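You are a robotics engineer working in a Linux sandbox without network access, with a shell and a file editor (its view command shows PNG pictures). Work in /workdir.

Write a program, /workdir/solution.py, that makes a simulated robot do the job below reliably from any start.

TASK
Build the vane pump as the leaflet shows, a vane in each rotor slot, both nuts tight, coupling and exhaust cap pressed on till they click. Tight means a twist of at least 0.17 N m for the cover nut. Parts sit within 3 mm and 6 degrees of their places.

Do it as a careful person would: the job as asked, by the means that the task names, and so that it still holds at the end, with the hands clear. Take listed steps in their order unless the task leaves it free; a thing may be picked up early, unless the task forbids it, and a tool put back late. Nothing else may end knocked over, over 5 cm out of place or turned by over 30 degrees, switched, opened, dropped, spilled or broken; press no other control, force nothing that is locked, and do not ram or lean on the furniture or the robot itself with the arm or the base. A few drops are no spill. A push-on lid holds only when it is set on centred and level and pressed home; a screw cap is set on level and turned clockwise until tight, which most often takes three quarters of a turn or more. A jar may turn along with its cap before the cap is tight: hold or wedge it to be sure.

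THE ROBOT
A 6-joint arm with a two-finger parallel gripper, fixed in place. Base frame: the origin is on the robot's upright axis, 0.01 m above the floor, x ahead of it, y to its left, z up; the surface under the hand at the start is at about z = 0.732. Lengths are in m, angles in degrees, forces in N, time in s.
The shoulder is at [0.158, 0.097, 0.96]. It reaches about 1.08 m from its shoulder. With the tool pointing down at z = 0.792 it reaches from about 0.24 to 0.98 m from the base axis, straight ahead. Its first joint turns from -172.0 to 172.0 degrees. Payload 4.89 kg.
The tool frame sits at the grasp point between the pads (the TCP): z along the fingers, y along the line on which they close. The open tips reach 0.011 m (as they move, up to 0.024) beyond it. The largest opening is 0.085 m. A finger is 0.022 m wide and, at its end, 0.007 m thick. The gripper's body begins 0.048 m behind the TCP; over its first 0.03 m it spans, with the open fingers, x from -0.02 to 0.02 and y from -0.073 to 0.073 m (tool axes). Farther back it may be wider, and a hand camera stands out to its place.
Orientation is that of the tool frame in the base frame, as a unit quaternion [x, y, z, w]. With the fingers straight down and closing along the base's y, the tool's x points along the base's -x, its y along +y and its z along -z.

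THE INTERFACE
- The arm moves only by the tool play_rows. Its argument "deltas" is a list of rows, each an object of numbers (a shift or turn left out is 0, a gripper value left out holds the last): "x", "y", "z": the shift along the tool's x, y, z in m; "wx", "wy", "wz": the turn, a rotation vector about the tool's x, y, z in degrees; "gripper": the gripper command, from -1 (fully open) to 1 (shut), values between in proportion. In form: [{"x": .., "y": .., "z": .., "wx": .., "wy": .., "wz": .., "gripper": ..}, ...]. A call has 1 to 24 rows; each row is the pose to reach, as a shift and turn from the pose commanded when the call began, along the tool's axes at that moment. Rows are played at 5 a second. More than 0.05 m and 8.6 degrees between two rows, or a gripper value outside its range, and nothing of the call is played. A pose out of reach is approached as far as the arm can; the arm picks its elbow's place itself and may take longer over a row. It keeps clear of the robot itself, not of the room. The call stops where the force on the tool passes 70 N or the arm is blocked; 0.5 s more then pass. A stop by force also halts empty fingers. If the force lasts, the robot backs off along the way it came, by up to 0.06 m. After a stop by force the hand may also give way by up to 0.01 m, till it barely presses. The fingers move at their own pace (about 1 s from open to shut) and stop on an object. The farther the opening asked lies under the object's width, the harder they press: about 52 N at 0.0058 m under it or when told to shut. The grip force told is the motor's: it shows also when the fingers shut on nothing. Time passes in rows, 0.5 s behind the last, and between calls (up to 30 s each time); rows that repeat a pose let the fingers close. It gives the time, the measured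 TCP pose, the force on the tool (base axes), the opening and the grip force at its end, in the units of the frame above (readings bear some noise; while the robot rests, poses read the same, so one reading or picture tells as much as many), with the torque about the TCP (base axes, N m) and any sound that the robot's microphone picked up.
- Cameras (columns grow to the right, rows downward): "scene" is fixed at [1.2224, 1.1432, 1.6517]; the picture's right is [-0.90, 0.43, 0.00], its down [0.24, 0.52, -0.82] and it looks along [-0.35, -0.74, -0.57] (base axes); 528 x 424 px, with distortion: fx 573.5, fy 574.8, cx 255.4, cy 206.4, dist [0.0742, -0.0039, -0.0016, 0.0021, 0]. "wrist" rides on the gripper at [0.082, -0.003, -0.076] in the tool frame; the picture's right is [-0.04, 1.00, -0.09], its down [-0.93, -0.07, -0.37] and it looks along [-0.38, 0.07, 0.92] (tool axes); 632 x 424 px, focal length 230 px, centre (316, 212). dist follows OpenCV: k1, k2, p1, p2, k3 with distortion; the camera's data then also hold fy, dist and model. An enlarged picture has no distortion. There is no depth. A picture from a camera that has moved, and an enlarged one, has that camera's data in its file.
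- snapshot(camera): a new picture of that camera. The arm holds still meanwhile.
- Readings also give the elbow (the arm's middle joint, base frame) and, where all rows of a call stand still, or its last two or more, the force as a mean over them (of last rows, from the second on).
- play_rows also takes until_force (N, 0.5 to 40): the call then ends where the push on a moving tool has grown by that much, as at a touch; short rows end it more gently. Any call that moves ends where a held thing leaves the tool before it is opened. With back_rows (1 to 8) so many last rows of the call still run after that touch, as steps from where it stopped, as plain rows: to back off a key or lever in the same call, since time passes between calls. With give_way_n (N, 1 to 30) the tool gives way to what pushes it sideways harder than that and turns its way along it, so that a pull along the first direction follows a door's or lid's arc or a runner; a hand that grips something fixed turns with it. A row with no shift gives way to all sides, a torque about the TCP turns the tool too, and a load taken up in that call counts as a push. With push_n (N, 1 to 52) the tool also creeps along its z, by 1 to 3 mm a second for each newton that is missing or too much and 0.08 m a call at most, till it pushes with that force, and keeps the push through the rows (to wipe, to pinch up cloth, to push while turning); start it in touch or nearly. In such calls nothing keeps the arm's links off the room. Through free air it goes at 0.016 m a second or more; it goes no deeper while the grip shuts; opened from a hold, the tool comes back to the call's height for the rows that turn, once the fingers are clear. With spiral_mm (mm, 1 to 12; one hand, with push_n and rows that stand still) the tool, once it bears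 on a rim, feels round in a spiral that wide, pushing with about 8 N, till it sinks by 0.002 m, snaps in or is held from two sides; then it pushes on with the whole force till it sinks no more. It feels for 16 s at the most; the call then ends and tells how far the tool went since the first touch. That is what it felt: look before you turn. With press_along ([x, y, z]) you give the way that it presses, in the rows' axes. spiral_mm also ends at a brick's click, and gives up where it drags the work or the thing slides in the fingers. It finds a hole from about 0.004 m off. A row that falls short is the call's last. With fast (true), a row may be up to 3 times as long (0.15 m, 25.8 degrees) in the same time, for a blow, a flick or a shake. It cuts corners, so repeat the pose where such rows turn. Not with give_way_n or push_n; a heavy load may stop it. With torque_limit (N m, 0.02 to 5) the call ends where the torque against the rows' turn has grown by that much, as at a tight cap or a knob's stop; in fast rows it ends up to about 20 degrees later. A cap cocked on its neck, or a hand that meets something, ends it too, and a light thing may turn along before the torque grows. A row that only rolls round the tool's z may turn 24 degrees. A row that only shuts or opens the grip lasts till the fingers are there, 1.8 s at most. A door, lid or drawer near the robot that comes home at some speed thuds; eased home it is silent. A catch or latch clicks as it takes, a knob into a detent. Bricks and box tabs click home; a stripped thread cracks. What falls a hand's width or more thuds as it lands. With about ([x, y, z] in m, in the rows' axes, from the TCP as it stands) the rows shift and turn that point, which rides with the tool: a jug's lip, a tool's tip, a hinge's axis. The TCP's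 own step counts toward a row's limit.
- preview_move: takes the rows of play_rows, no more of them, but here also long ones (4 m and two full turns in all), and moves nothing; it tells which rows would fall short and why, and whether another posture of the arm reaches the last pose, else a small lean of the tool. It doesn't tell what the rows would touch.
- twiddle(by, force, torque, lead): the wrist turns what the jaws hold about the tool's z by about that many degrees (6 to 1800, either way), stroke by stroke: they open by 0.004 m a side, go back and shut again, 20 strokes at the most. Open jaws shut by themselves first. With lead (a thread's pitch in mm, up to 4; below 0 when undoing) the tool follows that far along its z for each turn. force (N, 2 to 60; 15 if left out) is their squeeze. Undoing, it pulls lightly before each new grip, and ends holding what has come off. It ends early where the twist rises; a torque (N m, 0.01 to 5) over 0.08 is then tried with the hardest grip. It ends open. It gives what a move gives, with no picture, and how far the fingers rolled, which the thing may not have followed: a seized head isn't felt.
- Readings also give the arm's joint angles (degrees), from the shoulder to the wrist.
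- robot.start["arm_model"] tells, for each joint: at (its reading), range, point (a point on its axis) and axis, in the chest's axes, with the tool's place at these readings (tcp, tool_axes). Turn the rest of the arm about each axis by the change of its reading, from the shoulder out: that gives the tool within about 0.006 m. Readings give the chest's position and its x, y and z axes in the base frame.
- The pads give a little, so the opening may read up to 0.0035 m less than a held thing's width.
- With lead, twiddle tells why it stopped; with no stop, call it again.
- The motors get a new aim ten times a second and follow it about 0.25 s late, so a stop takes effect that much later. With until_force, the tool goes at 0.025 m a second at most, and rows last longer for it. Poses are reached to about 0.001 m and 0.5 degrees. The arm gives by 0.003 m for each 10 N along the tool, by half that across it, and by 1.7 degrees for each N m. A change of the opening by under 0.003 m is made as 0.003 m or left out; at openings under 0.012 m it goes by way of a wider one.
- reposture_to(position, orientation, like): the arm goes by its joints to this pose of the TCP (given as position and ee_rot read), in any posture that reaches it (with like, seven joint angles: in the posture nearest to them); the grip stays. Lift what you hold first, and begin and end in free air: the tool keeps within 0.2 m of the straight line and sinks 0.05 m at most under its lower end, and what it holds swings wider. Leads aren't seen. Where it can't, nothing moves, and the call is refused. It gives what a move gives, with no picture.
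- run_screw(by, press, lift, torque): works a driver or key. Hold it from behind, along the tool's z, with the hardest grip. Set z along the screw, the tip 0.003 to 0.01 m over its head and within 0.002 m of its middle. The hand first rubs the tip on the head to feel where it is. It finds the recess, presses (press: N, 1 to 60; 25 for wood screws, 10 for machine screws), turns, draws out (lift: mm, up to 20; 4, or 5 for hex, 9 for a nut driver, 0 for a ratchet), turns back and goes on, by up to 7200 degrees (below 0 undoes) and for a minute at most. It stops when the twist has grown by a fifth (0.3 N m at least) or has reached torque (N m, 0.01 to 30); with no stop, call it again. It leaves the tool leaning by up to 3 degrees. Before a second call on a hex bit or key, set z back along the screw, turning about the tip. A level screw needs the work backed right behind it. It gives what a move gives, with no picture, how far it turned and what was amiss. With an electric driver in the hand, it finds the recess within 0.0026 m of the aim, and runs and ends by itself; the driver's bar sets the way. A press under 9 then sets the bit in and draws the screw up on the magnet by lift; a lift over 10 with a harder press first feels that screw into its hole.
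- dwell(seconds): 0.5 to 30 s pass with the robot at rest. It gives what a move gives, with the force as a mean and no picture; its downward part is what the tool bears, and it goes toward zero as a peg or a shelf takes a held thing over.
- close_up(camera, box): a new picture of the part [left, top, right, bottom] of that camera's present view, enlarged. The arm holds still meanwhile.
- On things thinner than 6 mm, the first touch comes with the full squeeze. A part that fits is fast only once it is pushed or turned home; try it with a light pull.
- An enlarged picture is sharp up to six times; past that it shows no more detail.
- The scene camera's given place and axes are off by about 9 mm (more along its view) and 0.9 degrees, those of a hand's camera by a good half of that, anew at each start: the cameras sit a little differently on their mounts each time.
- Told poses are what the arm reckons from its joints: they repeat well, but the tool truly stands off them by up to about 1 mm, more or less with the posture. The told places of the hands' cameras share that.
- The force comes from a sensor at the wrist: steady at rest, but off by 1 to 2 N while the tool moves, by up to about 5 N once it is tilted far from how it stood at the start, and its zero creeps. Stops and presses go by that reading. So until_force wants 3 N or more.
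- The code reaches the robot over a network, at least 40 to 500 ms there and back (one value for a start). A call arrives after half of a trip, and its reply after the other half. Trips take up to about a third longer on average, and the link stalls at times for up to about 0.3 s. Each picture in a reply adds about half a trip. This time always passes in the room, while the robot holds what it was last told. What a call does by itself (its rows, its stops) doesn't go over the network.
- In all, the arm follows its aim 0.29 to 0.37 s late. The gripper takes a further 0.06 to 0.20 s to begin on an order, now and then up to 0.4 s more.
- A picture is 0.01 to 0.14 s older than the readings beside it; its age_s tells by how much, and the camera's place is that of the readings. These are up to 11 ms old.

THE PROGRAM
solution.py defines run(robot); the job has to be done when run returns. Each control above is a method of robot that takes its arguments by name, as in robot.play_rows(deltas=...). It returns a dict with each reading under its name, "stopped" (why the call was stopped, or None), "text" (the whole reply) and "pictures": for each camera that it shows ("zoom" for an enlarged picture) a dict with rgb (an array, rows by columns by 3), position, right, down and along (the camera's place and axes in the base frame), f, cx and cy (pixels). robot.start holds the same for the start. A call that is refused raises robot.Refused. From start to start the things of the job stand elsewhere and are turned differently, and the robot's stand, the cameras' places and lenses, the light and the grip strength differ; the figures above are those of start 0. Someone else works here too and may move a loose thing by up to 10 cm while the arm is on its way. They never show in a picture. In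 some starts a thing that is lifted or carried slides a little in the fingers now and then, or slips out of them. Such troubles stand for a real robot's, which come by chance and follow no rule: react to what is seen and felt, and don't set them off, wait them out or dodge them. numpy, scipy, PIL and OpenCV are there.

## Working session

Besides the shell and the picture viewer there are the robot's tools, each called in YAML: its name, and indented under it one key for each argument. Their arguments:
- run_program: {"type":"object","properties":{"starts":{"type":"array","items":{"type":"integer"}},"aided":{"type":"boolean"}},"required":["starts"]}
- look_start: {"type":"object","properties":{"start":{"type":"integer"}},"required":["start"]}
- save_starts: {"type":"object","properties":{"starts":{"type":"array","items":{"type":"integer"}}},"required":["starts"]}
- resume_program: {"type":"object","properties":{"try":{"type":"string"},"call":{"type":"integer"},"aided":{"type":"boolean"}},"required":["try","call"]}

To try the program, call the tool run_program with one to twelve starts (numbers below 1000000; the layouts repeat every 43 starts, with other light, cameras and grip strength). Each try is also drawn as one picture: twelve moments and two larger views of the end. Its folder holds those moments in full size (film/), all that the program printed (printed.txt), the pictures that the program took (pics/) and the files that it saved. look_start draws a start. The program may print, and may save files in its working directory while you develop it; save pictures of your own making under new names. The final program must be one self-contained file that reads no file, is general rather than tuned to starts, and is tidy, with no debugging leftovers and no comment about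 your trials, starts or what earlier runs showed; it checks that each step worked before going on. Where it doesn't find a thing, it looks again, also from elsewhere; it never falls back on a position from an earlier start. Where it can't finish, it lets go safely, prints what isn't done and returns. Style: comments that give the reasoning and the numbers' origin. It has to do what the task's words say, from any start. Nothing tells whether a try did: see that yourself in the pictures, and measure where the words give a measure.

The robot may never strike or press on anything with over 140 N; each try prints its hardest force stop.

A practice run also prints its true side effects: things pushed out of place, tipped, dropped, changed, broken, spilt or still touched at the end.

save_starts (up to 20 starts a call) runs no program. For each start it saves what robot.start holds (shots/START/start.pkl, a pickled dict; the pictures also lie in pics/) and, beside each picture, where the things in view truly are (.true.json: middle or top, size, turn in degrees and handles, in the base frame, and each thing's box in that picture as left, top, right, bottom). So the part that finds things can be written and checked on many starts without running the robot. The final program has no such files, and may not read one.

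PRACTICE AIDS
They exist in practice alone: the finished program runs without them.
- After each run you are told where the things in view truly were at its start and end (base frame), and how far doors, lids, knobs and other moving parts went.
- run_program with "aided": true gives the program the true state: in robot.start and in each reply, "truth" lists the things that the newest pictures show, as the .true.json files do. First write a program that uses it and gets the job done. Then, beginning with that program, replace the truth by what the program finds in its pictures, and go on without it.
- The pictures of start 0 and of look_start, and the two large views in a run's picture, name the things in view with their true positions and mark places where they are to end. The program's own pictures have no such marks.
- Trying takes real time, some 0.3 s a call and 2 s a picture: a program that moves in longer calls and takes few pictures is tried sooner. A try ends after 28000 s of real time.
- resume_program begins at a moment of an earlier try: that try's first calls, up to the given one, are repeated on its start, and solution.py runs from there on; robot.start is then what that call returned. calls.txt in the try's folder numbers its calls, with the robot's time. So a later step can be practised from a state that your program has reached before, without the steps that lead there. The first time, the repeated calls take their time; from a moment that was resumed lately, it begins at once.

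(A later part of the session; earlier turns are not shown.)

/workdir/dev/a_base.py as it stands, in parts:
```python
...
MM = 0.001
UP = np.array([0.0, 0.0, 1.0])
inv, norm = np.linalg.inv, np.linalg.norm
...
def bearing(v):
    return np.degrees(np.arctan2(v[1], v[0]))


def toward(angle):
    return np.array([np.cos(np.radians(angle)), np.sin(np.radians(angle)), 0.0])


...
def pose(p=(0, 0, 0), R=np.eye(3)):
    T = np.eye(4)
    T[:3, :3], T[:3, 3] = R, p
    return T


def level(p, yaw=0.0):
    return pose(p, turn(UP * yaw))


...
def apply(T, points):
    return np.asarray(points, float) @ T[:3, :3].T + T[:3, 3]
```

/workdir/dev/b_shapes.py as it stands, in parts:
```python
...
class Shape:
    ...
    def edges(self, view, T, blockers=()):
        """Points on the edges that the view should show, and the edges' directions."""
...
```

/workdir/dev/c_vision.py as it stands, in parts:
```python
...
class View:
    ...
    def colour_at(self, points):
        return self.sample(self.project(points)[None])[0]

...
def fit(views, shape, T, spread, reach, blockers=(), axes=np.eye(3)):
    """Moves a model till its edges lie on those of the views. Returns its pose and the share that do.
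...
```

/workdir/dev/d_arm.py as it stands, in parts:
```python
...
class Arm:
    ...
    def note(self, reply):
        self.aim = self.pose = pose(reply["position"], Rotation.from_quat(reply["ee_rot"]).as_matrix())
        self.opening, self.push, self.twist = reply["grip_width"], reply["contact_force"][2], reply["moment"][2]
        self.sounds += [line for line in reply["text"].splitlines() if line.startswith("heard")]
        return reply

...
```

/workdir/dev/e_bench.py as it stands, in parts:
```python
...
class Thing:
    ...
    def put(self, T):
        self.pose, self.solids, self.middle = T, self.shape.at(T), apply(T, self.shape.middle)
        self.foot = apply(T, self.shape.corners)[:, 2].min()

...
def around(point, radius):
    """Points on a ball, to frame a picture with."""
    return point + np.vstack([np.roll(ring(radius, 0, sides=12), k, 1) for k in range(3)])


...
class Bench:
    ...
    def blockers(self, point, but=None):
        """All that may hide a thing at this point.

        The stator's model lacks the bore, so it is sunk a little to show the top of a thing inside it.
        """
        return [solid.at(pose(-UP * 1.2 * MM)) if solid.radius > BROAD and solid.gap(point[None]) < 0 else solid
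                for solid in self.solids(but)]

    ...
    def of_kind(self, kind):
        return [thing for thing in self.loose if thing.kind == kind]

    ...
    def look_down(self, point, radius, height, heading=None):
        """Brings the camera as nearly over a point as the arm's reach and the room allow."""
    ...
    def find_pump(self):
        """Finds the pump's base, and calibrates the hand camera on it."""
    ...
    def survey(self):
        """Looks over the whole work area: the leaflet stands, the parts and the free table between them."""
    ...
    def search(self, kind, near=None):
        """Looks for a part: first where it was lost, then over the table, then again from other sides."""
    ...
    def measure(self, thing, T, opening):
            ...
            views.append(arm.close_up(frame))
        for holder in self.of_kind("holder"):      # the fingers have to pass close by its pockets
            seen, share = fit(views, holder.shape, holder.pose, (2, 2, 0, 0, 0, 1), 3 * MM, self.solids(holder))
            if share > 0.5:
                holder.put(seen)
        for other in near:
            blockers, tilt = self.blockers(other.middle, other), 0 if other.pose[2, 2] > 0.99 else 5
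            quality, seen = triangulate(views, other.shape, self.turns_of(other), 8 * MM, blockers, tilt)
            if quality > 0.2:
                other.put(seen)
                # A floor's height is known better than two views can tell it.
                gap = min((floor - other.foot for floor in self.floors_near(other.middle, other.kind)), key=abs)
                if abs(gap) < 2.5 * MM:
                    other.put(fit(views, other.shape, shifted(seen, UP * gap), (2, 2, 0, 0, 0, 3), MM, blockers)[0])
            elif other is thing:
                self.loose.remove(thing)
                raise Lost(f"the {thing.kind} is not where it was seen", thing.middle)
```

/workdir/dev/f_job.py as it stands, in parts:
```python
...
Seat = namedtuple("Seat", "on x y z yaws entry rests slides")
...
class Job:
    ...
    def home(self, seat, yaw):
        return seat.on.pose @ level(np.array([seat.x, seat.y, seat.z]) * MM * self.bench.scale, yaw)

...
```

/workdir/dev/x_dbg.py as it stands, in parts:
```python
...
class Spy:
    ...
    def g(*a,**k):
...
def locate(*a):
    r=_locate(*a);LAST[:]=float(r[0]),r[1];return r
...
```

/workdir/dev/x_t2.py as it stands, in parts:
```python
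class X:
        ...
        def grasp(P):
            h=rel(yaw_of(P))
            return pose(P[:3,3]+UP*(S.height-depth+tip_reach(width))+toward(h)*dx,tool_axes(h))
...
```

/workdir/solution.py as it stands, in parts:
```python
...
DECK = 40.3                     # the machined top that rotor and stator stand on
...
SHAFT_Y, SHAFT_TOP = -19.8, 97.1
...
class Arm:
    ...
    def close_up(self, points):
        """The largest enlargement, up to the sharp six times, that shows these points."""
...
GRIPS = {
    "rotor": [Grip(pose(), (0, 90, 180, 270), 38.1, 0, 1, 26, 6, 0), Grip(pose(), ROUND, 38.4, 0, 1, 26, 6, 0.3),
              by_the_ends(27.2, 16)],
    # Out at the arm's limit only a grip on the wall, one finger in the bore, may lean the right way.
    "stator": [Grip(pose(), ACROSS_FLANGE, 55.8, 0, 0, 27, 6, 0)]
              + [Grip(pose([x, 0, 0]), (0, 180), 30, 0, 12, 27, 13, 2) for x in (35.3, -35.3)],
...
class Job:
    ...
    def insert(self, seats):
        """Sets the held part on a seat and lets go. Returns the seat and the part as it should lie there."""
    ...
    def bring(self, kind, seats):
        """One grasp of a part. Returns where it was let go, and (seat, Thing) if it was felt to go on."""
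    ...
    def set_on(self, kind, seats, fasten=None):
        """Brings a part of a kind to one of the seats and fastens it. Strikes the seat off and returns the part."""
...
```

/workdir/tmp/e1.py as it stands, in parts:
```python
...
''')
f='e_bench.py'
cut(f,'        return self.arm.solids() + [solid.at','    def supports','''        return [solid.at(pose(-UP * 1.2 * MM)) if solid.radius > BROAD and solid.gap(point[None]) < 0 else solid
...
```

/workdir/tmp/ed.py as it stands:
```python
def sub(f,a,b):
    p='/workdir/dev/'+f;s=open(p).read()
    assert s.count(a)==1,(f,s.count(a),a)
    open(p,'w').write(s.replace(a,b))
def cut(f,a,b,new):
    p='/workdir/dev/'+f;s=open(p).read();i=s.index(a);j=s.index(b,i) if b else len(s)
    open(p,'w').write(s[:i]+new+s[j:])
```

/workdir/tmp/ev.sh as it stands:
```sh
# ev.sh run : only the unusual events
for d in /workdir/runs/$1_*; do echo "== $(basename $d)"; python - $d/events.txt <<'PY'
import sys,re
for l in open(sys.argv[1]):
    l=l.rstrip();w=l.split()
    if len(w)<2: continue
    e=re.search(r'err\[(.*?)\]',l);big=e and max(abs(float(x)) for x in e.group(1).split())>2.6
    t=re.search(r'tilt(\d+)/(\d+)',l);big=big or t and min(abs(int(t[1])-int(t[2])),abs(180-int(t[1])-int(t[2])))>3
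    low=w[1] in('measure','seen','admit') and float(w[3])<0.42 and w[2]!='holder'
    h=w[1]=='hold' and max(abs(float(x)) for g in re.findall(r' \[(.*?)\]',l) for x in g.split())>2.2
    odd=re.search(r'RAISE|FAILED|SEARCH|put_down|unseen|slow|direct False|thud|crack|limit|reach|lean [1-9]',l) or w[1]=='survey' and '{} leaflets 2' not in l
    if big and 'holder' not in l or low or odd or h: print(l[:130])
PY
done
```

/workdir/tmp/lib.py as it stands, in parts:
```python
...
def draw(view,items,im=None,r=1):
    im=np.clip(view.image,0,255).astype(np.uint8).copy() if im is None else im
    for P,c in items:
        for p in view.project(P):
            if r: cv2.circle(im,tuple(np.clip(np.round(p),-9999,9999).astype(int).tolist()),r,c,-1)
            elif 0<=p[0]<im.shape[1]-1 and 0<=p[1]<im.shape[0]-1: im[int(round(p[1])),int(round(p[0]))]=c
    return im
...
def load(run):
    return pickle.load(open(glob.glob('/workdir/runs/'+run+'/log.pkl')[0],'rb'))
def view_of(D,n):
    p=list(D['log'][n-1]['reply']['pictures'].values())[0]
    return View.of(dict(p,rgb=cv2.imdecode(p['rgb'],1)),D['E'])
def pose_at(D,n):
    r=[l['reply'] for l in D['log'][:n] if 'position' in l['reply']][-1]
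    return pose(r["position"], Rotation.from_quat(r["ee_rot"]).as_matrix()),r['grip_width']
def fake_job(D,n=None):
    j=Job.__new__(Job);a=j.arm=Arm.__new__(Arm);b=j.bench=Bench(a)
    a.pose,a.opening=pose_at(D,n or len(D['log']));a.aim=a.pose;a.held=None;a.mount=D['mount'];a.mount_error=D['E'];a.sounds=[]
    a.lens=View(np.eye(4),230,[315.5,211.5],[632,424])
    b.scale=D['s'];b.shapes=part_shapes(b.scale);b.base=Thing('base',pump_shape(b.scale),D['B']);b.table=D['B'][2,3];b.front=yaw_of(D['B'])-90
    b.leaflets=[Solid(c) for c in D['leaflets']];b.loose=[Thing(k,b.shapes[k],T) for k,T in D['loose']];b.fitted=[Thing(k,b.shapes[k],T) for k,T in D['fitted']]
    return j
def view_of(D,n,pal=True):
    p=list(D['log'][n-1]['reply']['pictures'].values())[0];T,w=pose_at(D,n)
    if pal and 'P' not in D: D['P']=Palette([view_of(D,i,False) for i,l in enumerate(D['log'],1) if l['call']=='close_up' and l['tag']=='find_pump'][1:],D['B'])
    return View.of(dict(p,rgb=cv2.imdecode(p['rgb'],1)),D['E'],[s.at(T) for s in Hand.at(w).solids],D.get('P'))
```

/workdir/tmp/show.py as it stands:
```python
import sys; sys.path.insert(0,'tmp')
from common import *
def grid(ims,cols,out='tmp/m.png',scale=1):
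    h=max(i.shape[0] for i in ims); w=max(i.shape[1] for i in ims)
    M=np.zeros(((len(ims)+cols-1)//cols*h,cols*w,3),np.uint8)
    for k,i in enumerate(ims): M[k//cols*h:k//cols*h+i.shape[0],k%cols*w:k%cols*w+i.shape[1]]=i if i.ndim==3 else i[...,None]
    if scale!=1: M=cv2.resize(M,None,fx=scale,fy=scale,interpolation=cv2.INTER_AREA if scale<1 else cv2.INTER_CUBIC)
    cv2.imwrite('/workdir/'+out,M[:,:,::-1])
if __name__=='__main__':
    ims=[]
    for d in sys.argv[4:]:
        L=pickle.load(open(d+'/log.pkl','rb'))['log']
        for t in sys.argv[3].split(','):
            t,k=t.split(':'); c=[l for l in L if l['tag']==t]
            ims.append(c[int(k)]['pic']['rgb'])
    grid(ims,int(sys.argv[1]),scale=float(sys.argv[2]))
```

run_program:
  starts: [25,38,13,33,3,5,6,7]
  aided: true

```text
start 25: the program ran to its end; ended at 957 s after 422 calls; force stops 0; side effects: none; picture: runs/028_start25/film.png
truly, at the start (base frame, m): slotted rotor middle [0.443, -0.015, 0.761], turned 74.0 degrees; iron stator middle [0.868, 0.289, 0.761], turned 2.0 degrees; pump cover middle [1.002, 0.482, 0.756], turned 29.0 degrees; pump vane middle [0.581, 0.004, 0.768], turned 53.0 degrees; pump vane middle [0.569, -0.019, 0.768], turned 53.0 degrees; pump vane middle [0.541, -0.036, 0.768], turned 48.0 degrees; pump vane middle [0.524, -0.09, 0.768], turned 61.0 degrees; inlet strainer middle [0.689, 0.227, 0.758], turned 48.0 degrees; cover nut middle [0.676, 0.003, 0.757], turned -168.0 degrees; cover nut middle [0.606, -0.171, 0.757], turned 37.0 degrees; drive coupling middle [0.767, -0.009, 0.759], turned 87.0 degrees; exhaust cap middle [0.443, 0.032, 0.757], turned 7.0 degrees
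truly, at the end (base frame, m): iron stator middle [0.739, 0.146, 0.8], turned 49.0 degrees; pump cover middle [0.739, 0.146, 0.822], turned -131.0 degrees; inlet strainer middle [0.805, 0.131, 0.807], turned 68.0 degrees; cover nut middle [0.713, 0.117, 0.832], turned 113.0 degrees; cover nut middle [0.764, 0.176, 0.832], turned -18.0 degrees; drive coupling middle [0.741, 0.144, 0.842], turned 109.0 degrees; exhaust cap middle [0.763, 0.083, 0.808], turned 11.0 degrees; vane holder middle [0.551, -0.037, 0.756], turned -127.0 degrees
the cover is not where it was seen; looking again
A nut is tight, at 0.36 N m.
A nut is tight, at 0.33 N m.
The coupling clicked home.
The cap clicked home.
The pump is built.
real 829 cpu 28

start 38: the program ran to its end; ended at 1220 s after 440 calls; force stops 0; side effects: none; picture: runs/028_start38/film.png
truly, at the start (base frame, m): slotted rotor middle [0.684, -0.031, 0.76], turned -164.0 degrees; iron stator middle [1.119, 0.065, 0.76], turned 150.0 degrees; pump cover middle [0.97, 0.157, 0.754], turned -97.0 degrees; pump vane middle [0.645, -0.166, 0.767], turned 16.0 degrees; pump vane middle [0.61, -0.196, 0.767], turned 27.0 degrees; pump vane middle [0.576, -0.211, 0.767], turned 28.0 degrees; pump vane middle [0.56, -0.234, 0.767], turned 29.0 degrees; inlet strainer middle [0.748, -0.206, 0.757], turned 96.0 degrees; cover nut middle [0.571, -0.075, 0.756], turned -35.0 degrees; cover nut middle [0.641, -0.088, 0.756], turned -91.0 degrees; drive coupling middle [0.963, 0.015, 0.758], turned -66.0 degrees; exhaust cap middle [0.727, 0.024, 0.756], turned 28.0 degrees
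truly, at the end (base frame, m): iron stator middle [0.842, -0.011, 0.8], turned -140.0 degrees; pump cover middle [0.842, -0.012, 0.822], turned -140.0 degrees; inlet strainer middle [0.906, -0.037, 0.807], turned -178.0 degrees; cover nut middle [0.872, 0.014, 0.832], turned -116.0 degrees; cover nut middle [0.812, -0.037, 0.832], turned 153.0 degrees; drive coupling middle [0.844, -0.014, 0.842], turned -43.0 degrees; exhaust cap middle [0.856, -0.079, 0.808], turned 20.0 degrees
the fingers did not close on the rotor; looking again
A nut is tight, at 0.41 N m.
A nut is tight, at 0.32 N m.
The coupling clicked home.
The cap clicked home.
The pump is built.
real 995 cpu 29

start 13: the program ran to its end; ended at 1136 s after 445 calls; force stops 0; side effects: none; picture: runs/028_start13/film.png
truly, at the start (base frame, m): slotted rotor middle [0.868, 0.161, 0.751], turned 28.0 degrees; iron stator middle [0.629, -0.206, 0.752], turned 65.0 degrees; pump cover middle [0.981, 0.138, 0.746], turned 68.0 degrees; pump vane middle [0.621, 0.08, 0.759], turned -132.0 degrees; pump vane middle [0.626, 0.098, 0.759], turned -134.0 degrees; pump vane middle [0.665, 0.116, 0.759], turned -118.0 degrees; pump vane middle [0.697, 0.168, 0.759], turned -135.0 degrees; inlet strainer middle [0.573, -0.05, 0.749], turned -150.0 degrees; cover nut middle [0.507, -0.105, 0.747], turned 155.0 degrees; cover nut middle [0.549, -0.243, 0.747], turned 141.0 degrees; drive coupling middle [0.395, -0.128, 0.749], turned 16.0 degrees; exhaust cap middle [0.866, 0.249, 0.748], turned 125.0 degrees; vane holder middle [0.656, 0.12, 0.746], turned 48.0 degrees
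truly, at the end (base frame, m): iron stator middle [0.722, -0.002, 0.793], turned -142.0 degrees; pump cover middle [0.722, -0.002, 0.816], turned -142.0 degrees; inlet strainer middle [0.787, -0.031, 0.8], turned -111.0 degrees; cover nut middle [0.754, 0.023, 0.826], turned -89.0 degrees; cover nut middle [0.69, -0.027, 0.826], turned -97.0 degrees; drive coupling middle [0.724, -0.005, 0.837], turned 60.0 degrees; exhaust cap middle [0.734, -0.072, 0.801], turned 80.0 degrees; vane holder middle [0.656, 0.12, 0.746], turned 48.0 degrees
the cover slipped out of the fingers; looking again
A nut is tight, at 0.32 N m.
A nut is tight, at 0.41 N m.
The coupling clicked home.
The cap clicked home.
The pump is built.
real 982 cpu 31

start 33: the program ran to its end; ended at 979 s after 430 calls; force stops 0; side effects: none; picture: runs/028_start33/film.png
truly, at the start (base frame, m): slotted rotor middle [0.417, -0.037, 0.762], turned 74.0 degrees; iron stator middle [0.48, -0.049, 0.762], turned 48.0 degrees; pump cover middle [0.81, 0.388, 0.757], turned -22.0 degrees; pump vane middle [0.801, 0.196, 0.769], turned -88.0 degrees; pump vane middle [0.804, 0.218, 0.769], turned -78.0 degrees; pump vane middle [0.8, 0.275, 0.769], turned 88.0 degrees; pump vane middle [0.798, 0.308, 0.769], turned 106.0 degrees; inlet strainer middle [0.634, -0.019, 0.759], turned 66.0 degrees; cover nut middle [0.583, -0.06, 0.758], turned -84.0 degrees; cover nut middle [0.606, 0.021, 0.758], turned 176.0 degrees; drive coupling middle [0.541, -0.216, 0.76], turned 123.0 degrees; exhaust cap middle [0.93, 0.434, 0.759], turned 16.0 degrees; leaflet middle [0.741, -0.225, 0.892], turned 48.0 degrees
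truly, at the end (base frame, m): iron stator middle [0.69, 0.14, 0.802], turned 49.0 degrees; pump cover middle [0.69, 0.141, 0.824], turned -131.0 degrees; inlet strainer middle [0.757, 0.124, 0.809], turned 129.0 degrees; cover nut middle [0.664, 0.111, 0.834], turned -53.0 degrees; cover nut middle [0.716, 0.17, 0.834], turned -161.0 degrees; drive coupling middle [0.693, 0.138, 0.844], turned 172.0 degrees; exhaust cap middle [0.714, 0.076, 0.81], turned 3.0 degrees; vane holder middle [0.797, 0.247, 0.757], turned 95.0 degrees
the fingers did not close on the cover; looking again
A nut is tight, at 0.45 N m.
A nut is tight, at 0.33 N m.
The coupling clicked home.
The cap clicked home.
The pump is built.
real 886 cpu 27

start 3: the program ran to its end; ended at 1474 s after 685 calls; force stops 0; side effects: none; picture: runs/028_start3/film.png
truly, at the start (base frame, m): slotted rotor middle [0.487, 0.026, 0.751], turned -142.0 degrees; iron stator middle [0.636, 0.011, 0.751], turned -8.0 degrees; pump cover middle [0.998, 0.33, 0.745], turned -48.0 degrees; pump vane middle [0.728, -0.138, 0.759], turned -157.0 degrees; pump vane middle [0.708, -0.134, 0.759], turned 27.0 degrees; pump vane middle [0.689, -0.165, 0.759], turned 37.0 degrees; pump vane middle [0.661, -0.182, 0.759], turned 20.0 degrees; inlet strainer middle [0.56, -0.164, 0.748], turned 59.0 degrees; cover nut middle [0.759, -0.032, 0.747], turned -149.0 degrees; cover nut middle [0.761, 0.224, 0.747], turned 69.0 degrees; drive coupling middle [0.916, 0.15, 0.749], turned -110.0 degrees; exhaust cap middle [0.628, 0.155, 0.747], turned -158.0 degrees; vane holder middle [0.69, -0.161, 0.745], turned -149.0 degrees
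truly, at the end (base frame, m): slotted rotor middle [0.789, 0.077, 0.792], turned -95.0 degrees; iron stator middle [0.786, 0.08, 0.792], turned 40.0 degrees; pump cover middle [0.998, 0.33, 0.745], turned -48.0 degrees; pump vane middle [0.728, -0.138, 0.759], turned -157.0 degrees; pump vane middle [0.638, -0.024, 0.751], turned 85.0 degrees; pump vane middle [0.79, 0.092, 0.792], turned -6.0 degrees; pump vane middle [0.775, 0.079, 0.792], turned 85.0 degrees; inlet strainer middle [0.56, -0.164, 0.748], turned 59.0 degrees; cover nut middle [0.759, -0.032, 0.747], turned -149.0 degrees; cover nut middle [0.761, 0.224, 0.747], turned 69.0 degrees; drive coupling middle [0.916, 0.15, 0.749], turned -110.0 degrees; exhaust cap middle [0.628, 0.155, 0.747], turned -158.0 degrees
the vane did not go on; taking it anew
the vane did not go on; taking it anew
the vane did not go on; taking it anew
the vane did not go on; taking it anew
the vane did not go on; taking it anew
the vane did not go on; taking it anew
the vane did not go on; taking it anew
the vane did not go on; taking it anew
the vane did not go on; taking it anew
Stopped: the vane could not be fitted.
Not fitted: vane, vane, vane, cover, nut, nut, coupling, cap, strainer.
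real 1597 cpu 37

start 5: the program ran to its end; ended at 973 s after 400 calls; force stops 0; side effects: none; picture: runs/028_start5/film.png
truly, at the start (base frame, m): slotted rotor middle [0.803, 0.219, 0.752], turned -87.0 degrees; iron stator middle [0.825, 0.404, 0.753], turned -172.0 degrees; pump cover middle [0.973, 0.357, 0.747], turned 163.0 degrees; pump vane middle [0.695, -0.042, 0.76], turned 54.0 degrees; pump vane middle [0.647, -0.077, 0.76], turned 36.0 degrees; pump vane middle [0.63, -0.093, 0.76], turned -139.0 degrees; pump vane middle [0.619, -0.115, 0.76], turned 54.0 degrees; inlet strainer middle [0.763, 0.282, 0.75], turned 39.0 degrees; cover nut middle [0.497, 0.004, 0.749], turned -112.0 degrees; cover nut middle [0.613, 0.207, 0.749], turned 112.0 degrees; drive coupling middle [0.628, 0.037, 0.751], turned 156.0 degrees; exhaust cap middle [0.493, -0.13, 0.749], turned 21.0 degrees
truly, at the end (base frame, m): iron stator middle [0.72, 0.131, 0.793], turned -133.0 degrees; pump cover middle [0.719, 0.131, 0.814], turned -133.0 degrees; inlet strainer middle [0.786, 0.114, 0.8], turned 28.0 degrees; cover nut middle [0.746, 0.16, 0.824], turned 71.0 degrees; cover nut middle [0.693, 0.103, 0.824], turned -78.0 degrees; drive coupling middle [0.722, 0.129, 0.835], turned 173.0 degrees; exhaust cap middle [0.742, 0.066, 0.801], turned 40.0 degrees
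A nut is tight, at 0.30 N m.
A nut is tight, at 0.35 N m.
The coupling clicked home.
The cap clicked home.
The pump is built.
real 834 cpu 24

start 6: the program ran to its end; ended at 1055 s after 410 calls; force stops 0; side effects: none; picture: runs/028_start6/film.png
truly, at the start (base frame, m): slotted rotor middle [0.515, -0.17, 0.762], turned -109.0 degrees; iron stator middle [0.768, 0.184, 0.763], turned -104.0 degrees; pump cover middle [0.944, 0.143, 0.757], turned -164.0 degrees; pump vane middle [0.619, -0.107, 0.77], turned -111.0 degrees; pump vane middle [0.603, -0.139, 0.77], turned 45.0 degrees; pump vane middle [0.593, -0.173, 0.77], turned 48.0 degrees; pump vane middle [0.581, -0.2, 0.77], turned -138.0 degrees; inlet strainer middle [0.642, -0.28, 0.76], turned -169.0 degrees; cover nut middle [0.66, 0.108, 0.759], turned -3.0 degrees; cover nut middle [0.488, -0.003, 0.759], turned 61.0 degrees; drive coupling middle [1.001, 0.283, 0.76], turned -60.0 degrees; exhaust cap middle [0.665, 0.175, 0.759], turned -42.0 degrees
truly, at the end (base frame, m): iron stator middle [0.783, 0.06, 0.803], turned -133.0 degrees; pump cover middle [0.783, 0.06, 0.824], turned -133.0 degrees; inlet strainer middle [0.85, 0.042, 0.809], turned -152.0 degrees; cover nut middle [0.757, 0.032, 0.834], turned 30.0 degrees; cover nut middle [0.81, 0.089, 0.834], turned 118.0 degrees; drive coupling middle [0.786, 0.058, 0.845], turned -87.0 degrees; exhaust cap middle [0.806, -0.005, 0.811], turned -53.0 degrees
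the fingers did not close on the stator; looking again
A nut is tight, at 0.33 N m.
A nut is tight, at 0.47 N m.
The coupling clicked home.
The cap clicked home.
The pump is built.
real 886 cpu 26

start 7: the program ran to its end; ended at 860 s after 430 calls; force stops 0; side effects: none; picture: runs/028_start7/film.png
truly, at the start (base frame, m): slotted rotor middle [0.639, 0.193, 0.763], turned 12.0 degrees; iron stator middle [0.628, 0.289, 0.763], turned 44.0 degrees; pump cover middle [0.866, 0.382, 0.757], turned 56.0 degrees; pump vane middle [0.676, 0.033, 0.77], turned 54.0 degrees; pump vane middle [0.655, 0.025, 0.77], turned 24.0 degrees; pump vane middle [0.633, -0.03, 0.77], turned 58.0 degrees; pump vane middle [0.618, -0.062, 0.77], turned 59.0 degrees; inlet strainer middle [0.783, 0.074, 0.76], turned 142.0 degrees; cover nut middle [0.742, 0.052, 0.759], turned -87.0 degrees; cover nut middle [0.57, -0.114, 0.759], turned 117.0 degrees; drive coupling middle [0.522, 0.131, 0.761], turned 66.0 degrees; exhaust cap middle [0.561, 0.028, 0.759], turned 133.0 degrees; vane holder middle [0.646, -0.008, 0.757], turned -126.0 degrees; leaflet middle [0.777, -0.167, 0.888], turned 46.0 degrees
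truly, at the end (base frame, m): iron stator middle [0.744, 0.2, 0.802], turned 46.0 degrees; pump cover middle [0.744, 0.2, 0.823], turned -134.0 degrees; inlet strainer middle [0.809, 0.181, 0.809], turned 145.0 degrees; cover nut middle [0.771, 0.228, 0.833], turned -138.0 degrees; cover nut middle [0.717, 0.173, 0.833], turned 82.0 degrees; drive coupling middle [0.747, 0.198, 0.844], turned 66.0 degrees; exhaust cap middle [0.765, 0.135, 0.81], turned 146.0 degrees
A nut is tight, at 0.33 N m.
A nut is tight, at 0.35 N m.
The coupling clicked home.
The cap clicked home.
The pump is built.
real 783 cpu 25
```

```bash
cd /workdir && sh tmp/ev.sh 028 | awk '/^==/{n=0} n++<12'; awk '/picked stator/{p=1} p' runs/028_start3/events.txt | head -32 | cut -c1-120
```

```text
== 028_start13
50   admit vane 0.40 [  29. -151.   22.] err[-0.5 -0.2  0.6] yaw-6 tilt0/0
220 picked cover cost 3.13 lean 10 direct True w 57.10 H [ 7.7 -0.  12.5]
221 RAISE travel the cover slipped out of the fingers
224 SEARCH cover True
304   hold [-0.5 -0.2 -0. ] [ 0.  -0.2  4.6] err[-0.2 -0.2  0.4] yaw-0 tilt0/0
384   hold [-0.5  0.1  4.3] [ 0.9  7.6 -3.6] err[ 0.5 -0.4 -0. ] yaw0 tilt7/0
393   LOWER FAILED [-0.8  0.5  4.7] -2.00 3.20 sight 0.82 [-0.1  0.1]
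396   hold [0.3 0.  0.1] [-0.   0.  -0.1] err[-0.2  0.8  0.7] yaw0 tilt0/7
== 028_start25
201 RAISE measure the cover is not where it was seen
204 SEARCH cover True
214 picked cover cost 8.00 lean 35 direct False w 54.40 H [ 5.5 -0.  15.6]
220 put_down [-220. -160.    3.]
223 SEARCH cover True
== 028_start3
40   admit rotor 0.65 [ 267. -173.   14.] err[-0.3 -3.4  0.5] yaw1 tilt0/0
41   admit strainer 0.74 [332.  20.  11.] err[ 1.4 -2.8  0.9] yaw0 tilt0/0
149   unseen vane 0.58 [-3.   0.5]
153   unseen vane 0.81 [-5.6  0.1]
184 SEARCH vane False
205   LOWER FAILED [-7.3 -0.7 27.2] 15.50 17.00 sight 0.89 [0.3 0.5]
215   LOWER FAILED [ 0.8  1.9 27. ] 15.50 17.00 sight 0.74 [0.3 0.1]
227   LOWER FAILED [-7.6  0.1 27.2] 15.50 17.00 sight 0.71 [0.6 0.4]
228 RAISE insert the vane did not go on
235 put_down [180. -40.   3.]
239 SEARCH vane True
== 028_start33
202 measure cover 0.22 [-0.8 -0.   0. ] err[70.  24.5 -0.3] yaw3 tilt0/0
211 RAISE pick the fingers did not close on the cover
214 SEARCH cover True
380 picked cap cost 2.47 lean 20 direct True w 20.70 H [ 3.6  0.  20.6]
== 028_start38
30   admit stator 0.98 [-263.   99.   14.] err[ 1.8  2.8 -0.2] yaw0 tilt0/0
38   admit strainer 0.77 [196.  65.  11.] err[ 3.4 -0.   0.1] yaw0 tilt0/0
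39   admit nut 0.87 [ 246. -149.   10.] err[ 2.8 -2.4 -0.3] yaw0 tilt0/0
42   admit vane 0.72 [248. -32.  21.] err[ 3.5 -1.1  0.2] yaw-4 tilt0/0
54 measure rotor 0.23 [-1.4  0.1  0. ] err[69.9 -0.6 -0.3] yaw2 tilt0/0
63 RAISE pick the fingers did not close on the rotor
67 SEARCH rotor True
99 picked stator cost 9.30 lean 42 direct False w 55.30 H [ 6.   0.  20.4]
105 put_down [ -40. -160.    3.]
108 SEARCH stator True
159 measure vane 0.41 [0.2 0.1 0. ] err[0.4 0.1 0.2] yaw1 tilt0/0
== 028_start5
201 picked cover cost 3.87 lean 20 direct True w 55.00 H [ 6.6  0.  14.3]
== 028_start6
77 measure stator 0.31 [ 0.2 -0.  -0. ] err[-20.5 -80.8  -0.3] yaw-0 tilt0/0
84 RAISE pick the fingers did not close on the stator
87 SEARCH stator True
222   hold [-0.4 -0.1  4.6] [-0.1 -0.1  0.4] err[ 0.8 -0.5  0.3] yaw-0 tilt0/0
327 picked coupling cost 2.52 lean 20 direct True w 24.80 H [-0.4  0.  21.3]
== 028_start7
85 picked stator cost 0.78 lean 0 direct True w 57.30 H [ 0.2  0.1 13.2]
89   hold [ 0.1 -0.2  0.2] [-0.1  0.   0.3] err[0.8 1.1 0.4] yaw1 tilt0/0
94   lower [0.1 0.4 0.1] -2.00 1.50 sight 0.74 [ 0.2 -0.2]
98   seen stator 0.91 [-0.6 -0.5] err[-0.7  0.2  1. ] yaw1 tilt0/0
102 measure vane 0.64 [-1.5  1.4  0. ] err[ 1.  -0.3  0.3] yaw0 tilt0/0
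111 picked vane cost 1.08 lean 0 direct True w 3.90 H [-3.7 -0.  22.2]
114   hold [0. 0. 0.] [0. 0. 0.] err[0.7 0.2 1. ] yaw-0 tilt0/0
121   lower [ 0.1 -0.1 17.1] 16.50 18.00 sight 0.85 [-0.2 -0. ]
127   seen vane 0.88 [-1.3 -0.3] err[-1.  -0.2  1.1] yaw0 tilt0/0
131 measure vane 0.58 [-1.9  2.4 -0. ] err[0.2 0.5 0.3] yaw-0 tilt0/0
136 picked vane cost 1.09 lean 0 direct True w 3.90 H [-4.1  0.  23. ]
139   hold [0. 0. 0.] [0. 0. 0.] err[0.1 1.2 0.7] yaw0 tilt0/0
143   lower [-0.1 -0.1 16.4] 16.00 17.50 sight 0.88 [0.3 0.5]
149   unseen vane 0.58 [-3.   0.5] 
153   unseen vane 0.81 [-5.6  0.1] 
156   reject vane 0.25 [ 13. -36.  83.] 
159   reject vane 0.29 [  77. -189.   14.] 
160   reject vane 0.28 [  77. -189.   14.] 
169   reject vane 0.17 [ 12. -31.  83.] 
172   reject vane 0.12 [ 21. -33.  83.] 
180   reject vane 0.28 [  69. -182.   14.] 
184 SEARCH vane False
188 measure vane 0.60 [-1.6  1.7 -0. ] err[0.4 0.2 0.3] yaw1 tilt0/0
193 picked vane cost 1.09 lean 0 direct True w 3.90 H [-3.9 -0.  23. ]
196   hold [0. 0. 0.] [0. 0. 0.] err[-0.   1.   1.2] yaw0 tilt0/0
204    ! lower ['the tool went since the first touch: [-0.0075, -0.0007, -0.0005]']
205   LOWER FAILED [-7.3 -0.7 27.2] 15.50 17.00 sight 0.89 [0.3 0.5]
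209   hold [0. 0. 0.] [0. 0. 0.] err[-0.1  0.4  0.3] yaw-1 tilt0/0
214    ! lower ['the tool went since the first touch: [0.0006, 0.0021, 0.0003]', 'stopped in row 4: it sank and bears ag
215   LOWER FAILED [ 0.8  1.9 27. ] 15.50 17.00 sight 0.74 [0.3 0.1]
219   hold [0. 0. 0.] [0. 0. 0.] err[0.4 0.2 0.3] yaw-1 tilt0/0
226    ! lower ['the tool went since the first touch: [-0.0076, -0.0004, -0.0002]']
```

```bash
cd /workdir && cat > tmp/t_v.py <<'E'
from lib import *
ims=[]
D=load('028_start3');j=fake_job(D);b=j.bench;rotor=b.fitted[0]
slots = [Seat(rotor, *13.8 * toward(angle)[:2], 0.3, (angle, angle + 180), 27.2, 0, 18) for angle in (0, 90, 180, 270)]
for n in (127,149,153):
    v=view_of(D,n);ims.append(draw(v,[(b.shapes['vane'].edges(v,j.home(s,s.yaws[0]),b.blockers(j.home(s,0)[:3,3]+UP*.01,b.fitted[-1]))[0],(0,255,0)) for s in slots]))
for run,n in (('028_start33',202),('028_start38',54),('028_start6',77)):
    D=load(run);ims+=[draw(view_of(D,k),[]) for k in [i for i in range(n-6,n+1) if D['log'][i-1]['call']=='close_up' and D['log'][i-1]['tag']=='measure']]
grid(ims,3,scale=0.7)
E
python tmp/t_v.py; grep -h "seen vane" runs/02[58]*/events.txt | awk '{printf "%s %s %s%s%s | ", $2,$4,$5,$6,$7}' | sed 's/err\[[^|]*//g'; echo; grep -h "measure" runs/02[58]*/events.txt | awk '$4<0.52{printf "%s %s | ", $3,$4}'
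```

```text
seen 0.78 [-0.1-1.1]| seen 0.94 [-0.20.] | seen 0.78 [-0.6-0.7]| seen 0.94 [-1.1-0.6]| seen 0.85 [-0.70.4]| seen 0.83 [-0.5-0.] | seen 0.85 [-0.90.6]| seen 0.83 [-1.10.2]| seen 0.83 [-2.20.5]| seen 0.85 [0.50.5]| seen 0.94 [0.50.4]| seen 0.85 [-0.20.5]| seen 0.37 [-2.31.] | seen 0.78 [-0.3-0.8]| seen 0.83 [0.21.] | seen 0.81 [1.40.9]| seen 0.85 [-2.10.5]| seen 0.78 [-0.60.7]| seen 0.64 [-0.10.4]| seen 0.64 [0.5-0.3] | seen 0.79 [-0.70.6]| seen 0.93 [-0.20.] | seen 0.92 [-0.6-0.4]| seen 0.83 [-0.60.8]| seen 0.88 [-1.3-0.3]| unseen 0.58 [-3.0.5] | unseen 0.81 [-5.60.1] | seen 0.85 [-1.91.] | seen 0.94 [-0.60.8]| seen 0.82 [-0.1-0.5]| seen 0.75 [-0.10.7]| seen 0.80 [-1.30.] | unseen 0.71 [-3.4-0.1] | seen 0.65 [-1.9-0.5]| seen 0.91 [-1.5-1.] | seen 0.85 [-1.4-0.2]| seen 0.64 [0.1-0.3] | seen 0.87 [0.70.5]| seen 0.78 [-0.10.7]| seen 0.85 [-0.30.5]| seen 0.88 [-0.-0.5]| seen 0.85 [-1.5-0.] | seen 0.83 [-0.20.4]| seen 0.81 [-0.2-0.1]| seen 0.94 [0.30.2]| seen 0.87 [-0.0.4]| seen 0.69 [-0.1-0.4]| seen 0.83 [0.60.2]| 
rotor 0.51 | nut 0.38 | vane 0.45 | vane 0.50 | vane 0.34 | vane 0.43 | vane 0.40 | vane 0.40 | vane 0.40 | vane 0.44 | vane 0.43 | vane 0.43 | cover 0.22 | rotor 0.23 | vane 0.45 | vane 0.41 | vane 0.48 | cover 0.49 | cap 0.51 | stator 0.31 | 
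```

View /workdir/tmp/m.png

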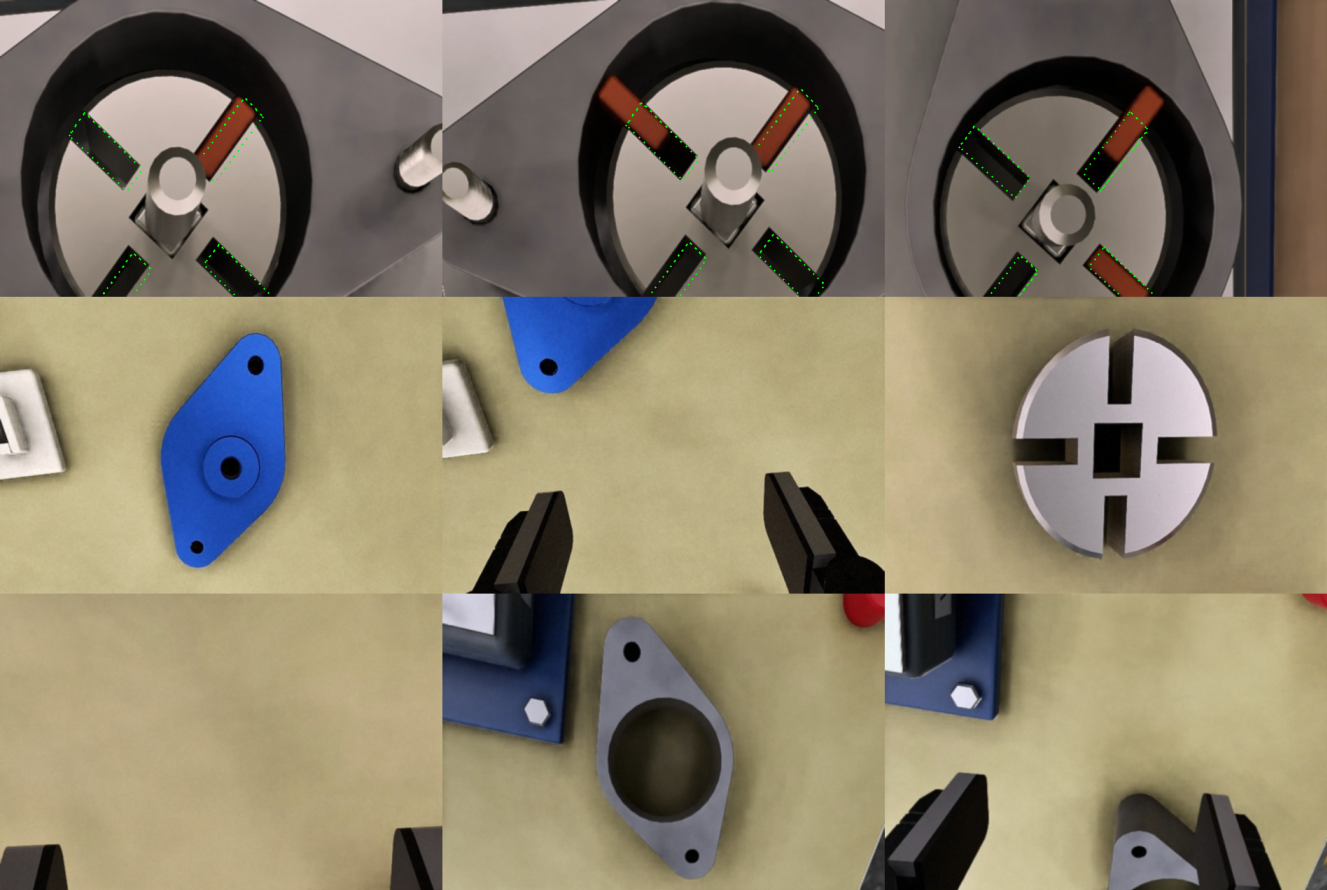

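```bash
cd /workdir && cat > tmp/t_v2.py <<'E'
from lib import *
import re
for run in sorted(sum([glob.glob('runs/'+a) for a in sys.argv[1:]],[])):
    D=load(run[5:]);j=fake_job(D);b=j.bench
    if len(b.fitted)<3: continue
    b.fitted=b.fitted[:2];rotor=b.fitted[0];out=[];ok=False
    for l in open(run+'/events.txt'):
        w=l.split()
        if w[1:3]==['picked','vane']: wd=float(w[w.index('w')+1]);H=l[l.index('H ')+2:].strip();ok=True
        if w[1]=='picked' and w[2]=='cover': break
        if w[1]=='lower' and ok: nl=int(w[0]);T,_=pose_at(D,nl);F=D['log'][nl-1]['reply']['contact_force'];dz=re.findall(r'\[(.*?)\]',l)[0].split()[2]
        if w[1] in('seen','unseen') and w[2]=='vane':
            v=view_of(D,int(w[0]));R,sh=fit([v],rotor.shape,rotor.pose,(2,2,0,0,0,3),2*MM,b.blockers(rotor.middle,rotor))
            q=apply(inv(R),T[:3,3]);ang=round(bearing(q)/90)*90
            r=np.arange(6,28,0.1);P=apply(R@level((0,0,0),ang),np.c_[r,0*r,0*r+27]*MM*b.scale);br=v.palette(v.colour_at(P))['brown']>0.5
            wide=(R[:3,:3]@toward(ang))@b.base.pose[:3,1]<0
            out.append(f"{'W' if wide else 'n'} w{wd:.0f} x{float(H.strip('[]').split()[0]):.0f} dz{dz} F{np.dot(F,R[:3,:3]@toward(ang)):.1f} out {r[br].max()-19.2 if br.any() else 99:.1f}")
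    print(run[5:],' | '.join(out))
E
python tmp/t_v2.py '02[158]_*'
```

```text
021_start12 W w4 x-4 dz15.5 F-0.3 out 1.2 | W w4 x-5 dz15.8 F-1.3 out 1.8 | n w4 x-4 dz14.9 F0.8 out 0.9 | n w4 x4 dz15.6 F-0.3 out 1.1
021_start18 W w4 x-4 dz15.9 F-0.2 out -0.0 | W w4 x-4 dz16.4 F-0.1 out 2.5 | n w4 x-4 dz16.2 F0.4 out 0.3 | n w4 x4 dz16.6 F-0.4 out 0.5
021_start20 W w4 x-4 dz16.6 F-0.1 out 1.9 | n w4 x-3 dz16.3 F0.2 out 1.8 | W w4 x-8 dz16.3 F0.4 out 0.1 | n w4 x4 dz15.9 F0.2 out 1.1
021_start23 W w4 x-4 dz16.6 F-0.9 out 0.7 | W w4 x-4 dz15.9 F-0.2 out 2.0 | n w4 x-4 dz16.5 F0.7 out 1.2 | n w4 x4 dz7.8 F1.2 out 1.1
021_start30 n w4 x-4 dz16.4 F-0.6 out 0.2 | W w4 x-4 dz16.6 F0.8 out 1.0 | W w4 x-4 dz14.9 F0.5 out 0.5 | n w4 x4 dz7.1 F-0.1 out 1.3
021_start4 W w4 x-5 dz15.3 F-0.3 out 0.2 | W w4 x-4 dz16.3 F0.3 out 0.8 | n w4 x-4 dz7.2 F-0.2 out 1.8 | n w4 x5 dz15. F-0.1 out 1.1
021_start8 W w4 x-4 dz16. F0.2 out 0.4 | W w4 x-4 dz15.6 F0.4 out 0.1 | n w4 x-4 dz15.7 F-0.1 out 0.3 | n w4 x3 dz15.2 F0.1 out 0.9
025_start1 W w4 x-4 dz16.5 F0.2 out 0.1 | W w4 x-4 dz16.7 F-0.0 out 0.1 | n w4 x-4 dz17. F0.1 out 0.3 | n w4 x-4 dz15.8 F-0.6 out 0.2
025_start12 W w4 x-4 dz15.7 F-0.6 out 0.6 | W w4 x-4 dz15.8 F-0.9 out 0.6 | n w4 x-5 dz15.3 F0.2 out 1.0 | n w4 x4 dz15.3 F-0.4 out 0.6
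025_start14 W w4 x-4 dz15.6 F0.8 out 3.6 | W w4 x-4 dz15.8 F0.5 out 1.1 | n w4 x-4 dz15.7 F0.4 out 0.3 | n w4 x4 dz16.2 F0.4 out 0.9
025_start27 W w4 x-4 dz15.6 F0.1 out 5.7 | n w4 x-4 dz16.6 F-0.3 out 1.8 | W w4 x-5 dz16.5 F0.3 out 0.8 | n w4 x4 dz16.4 F-0.3 out 1.3
028_start13 W w4 x-4 dz16.4 F0.0 out 2.5 | n w4 x-4 dz16.9 F0.3 out 0.7 | W w4 x-8 dz16.7 F-0.1 out 1.0 | n w4 x4 dz16. F-0.2 out 1.3
028_start25 n w4 x-4 dz16.5 F-0.3 out 1.0 | W w4 x-4 dz16. F0.3 out 0.1 | W w4 x-4 dz15.6 F-0.2 out -0.2 | n w4 x4 dz15.6 F-0.3 out 0.7
028_start3 W w4 x-4 dz17.1 F-0.4 out 0.3 | W w4 x-4 dz16.4 F-0.4 out 5.9 | W w4 x-4 dz16.4 F-0.4 out 5.5
028_start33 W w4 x-5 dz16.2 F-0.3 out 2.5 | n w4 x4 dz15.7 F-0.1 out 0.3 | W w4 x-4 dz16.3 F-0.2 out -0.0 | n w4 x-4 dz15.8 F1.0 out 0.1
028_start38 n w4 x-4 dz16.6 F0.1 out 0.3 | W w4 x-5 dz16.3 F-0.1 out 6.6 | W w4 x-5 dz16.3 F-0.1 out 7.3 | W w4 x-4 dz16.3 F0.0 out -0.0 | n w4 x4 dz16.3 F0.4 out 1.0
028_start5 W w4 x-4 dz17.2 F0.4 out 0.4 | W w4 x-4 dz15.7 F0.4 out 0.1 | n w4 x-4 dz15.8 F0.1 out 1.5 | n w4 x4 dz15.2 F-0.6 out 0.6
028_start6 W w4 x-4 dz16.7 F0.5 out -0.0 | W w4 x-4 dz15.9 F0.8 out 2.1 | n w4 x-4 dz16.4 F-0.9 out 1.0 | n w4 x4 dz15.7 F-0.6 out 0.8
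028_start7 W w4 x-4 dz16.6 F-0.3 out 0.1 | n w4 x4 dz15.5 F-0.6 out 0.9 | W w4 x-4 dz16.3 F0.5 out 0.1 | n w4 x3 dz15.8 F0.1 out 0.9
```

```bash
cd /workdir
python - <<'E'
import sys;sys.path.insert(0,'tmp')
from ed import *
sub('e_bench.py',"""            if quality > 0.2:
                other.put(seen)""","""            # It may have been moved between the views, so the last one has to show it by itself.
            if min(quality, locate(views[-1], other.shape, [seen], 2 * MM, blockers)[0]) > 0.2:
                other.put(seen)""")
E
cat > dev/x_e1.py <<'E'

def steps(self):
    bench=self.bench;arm=self.arm
    bench.find_pump();bench.survey();base=bench.base
    rotor=self.set_on("rotor",[Seat(base,0,SHAFT_Y,DECK,[45,135,225,315],SHAFT_TOP-DECK,0,0)])
    slots=[Seat(rotor,*13.8*toward(a)[:2],0.3,(a,a+180),27.2,0,18) for a in (0,90,180,270)];out=[]
    for depth in (3.5,6.5,3.5,6.5):
        GRIPS['vane']=[g._replace(floor=27-depth) if g.floor else g for g in GRIPS['vane']]
        try:
            if not bench.of_kind('vane'): bench.search('vane')
            near,felt=self.bring('vane',slots)
        except Trouble as e: out.append(f'{depth}: {e}');continue
        if not felt: out.append('put down');continue
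        seat,thing=felt;slots.remove(seat)
        bench.look_down(rotor.pose[:3,3]-0.03*toward(bench.front),0.03,0.2)
        v=arm.close_up(around(rotor.middle,0.035));R,_=fit([v],rotor.shape,rotor.pose,(2,2,0,0,0,3),2*MM,bench.blockers(rotor.middle,rotor))
        F=R@level((0,0,0),seat.yaws[0]);q,T=locate(v,thing.shape,[F@pose([0.015,0,0])],10*MM,bench.blockers(thing.middle))
        out.append(f"{depth}: w{self.grasp.width/MM:.0f} out {(inv(F)@T)[0,3]/MM/bench.scale-13.45:.1f} q{q:.1f}")
        bench.fitted.append(thing)
    print(' | '.join(out))
    return []
Job.steps=steps
E
cat dev/[a-f]_*.py dev/x_dbg.py dev/x_e1.py > solution.py && python -c "import solution" && echo ok
```

```text
ok
```

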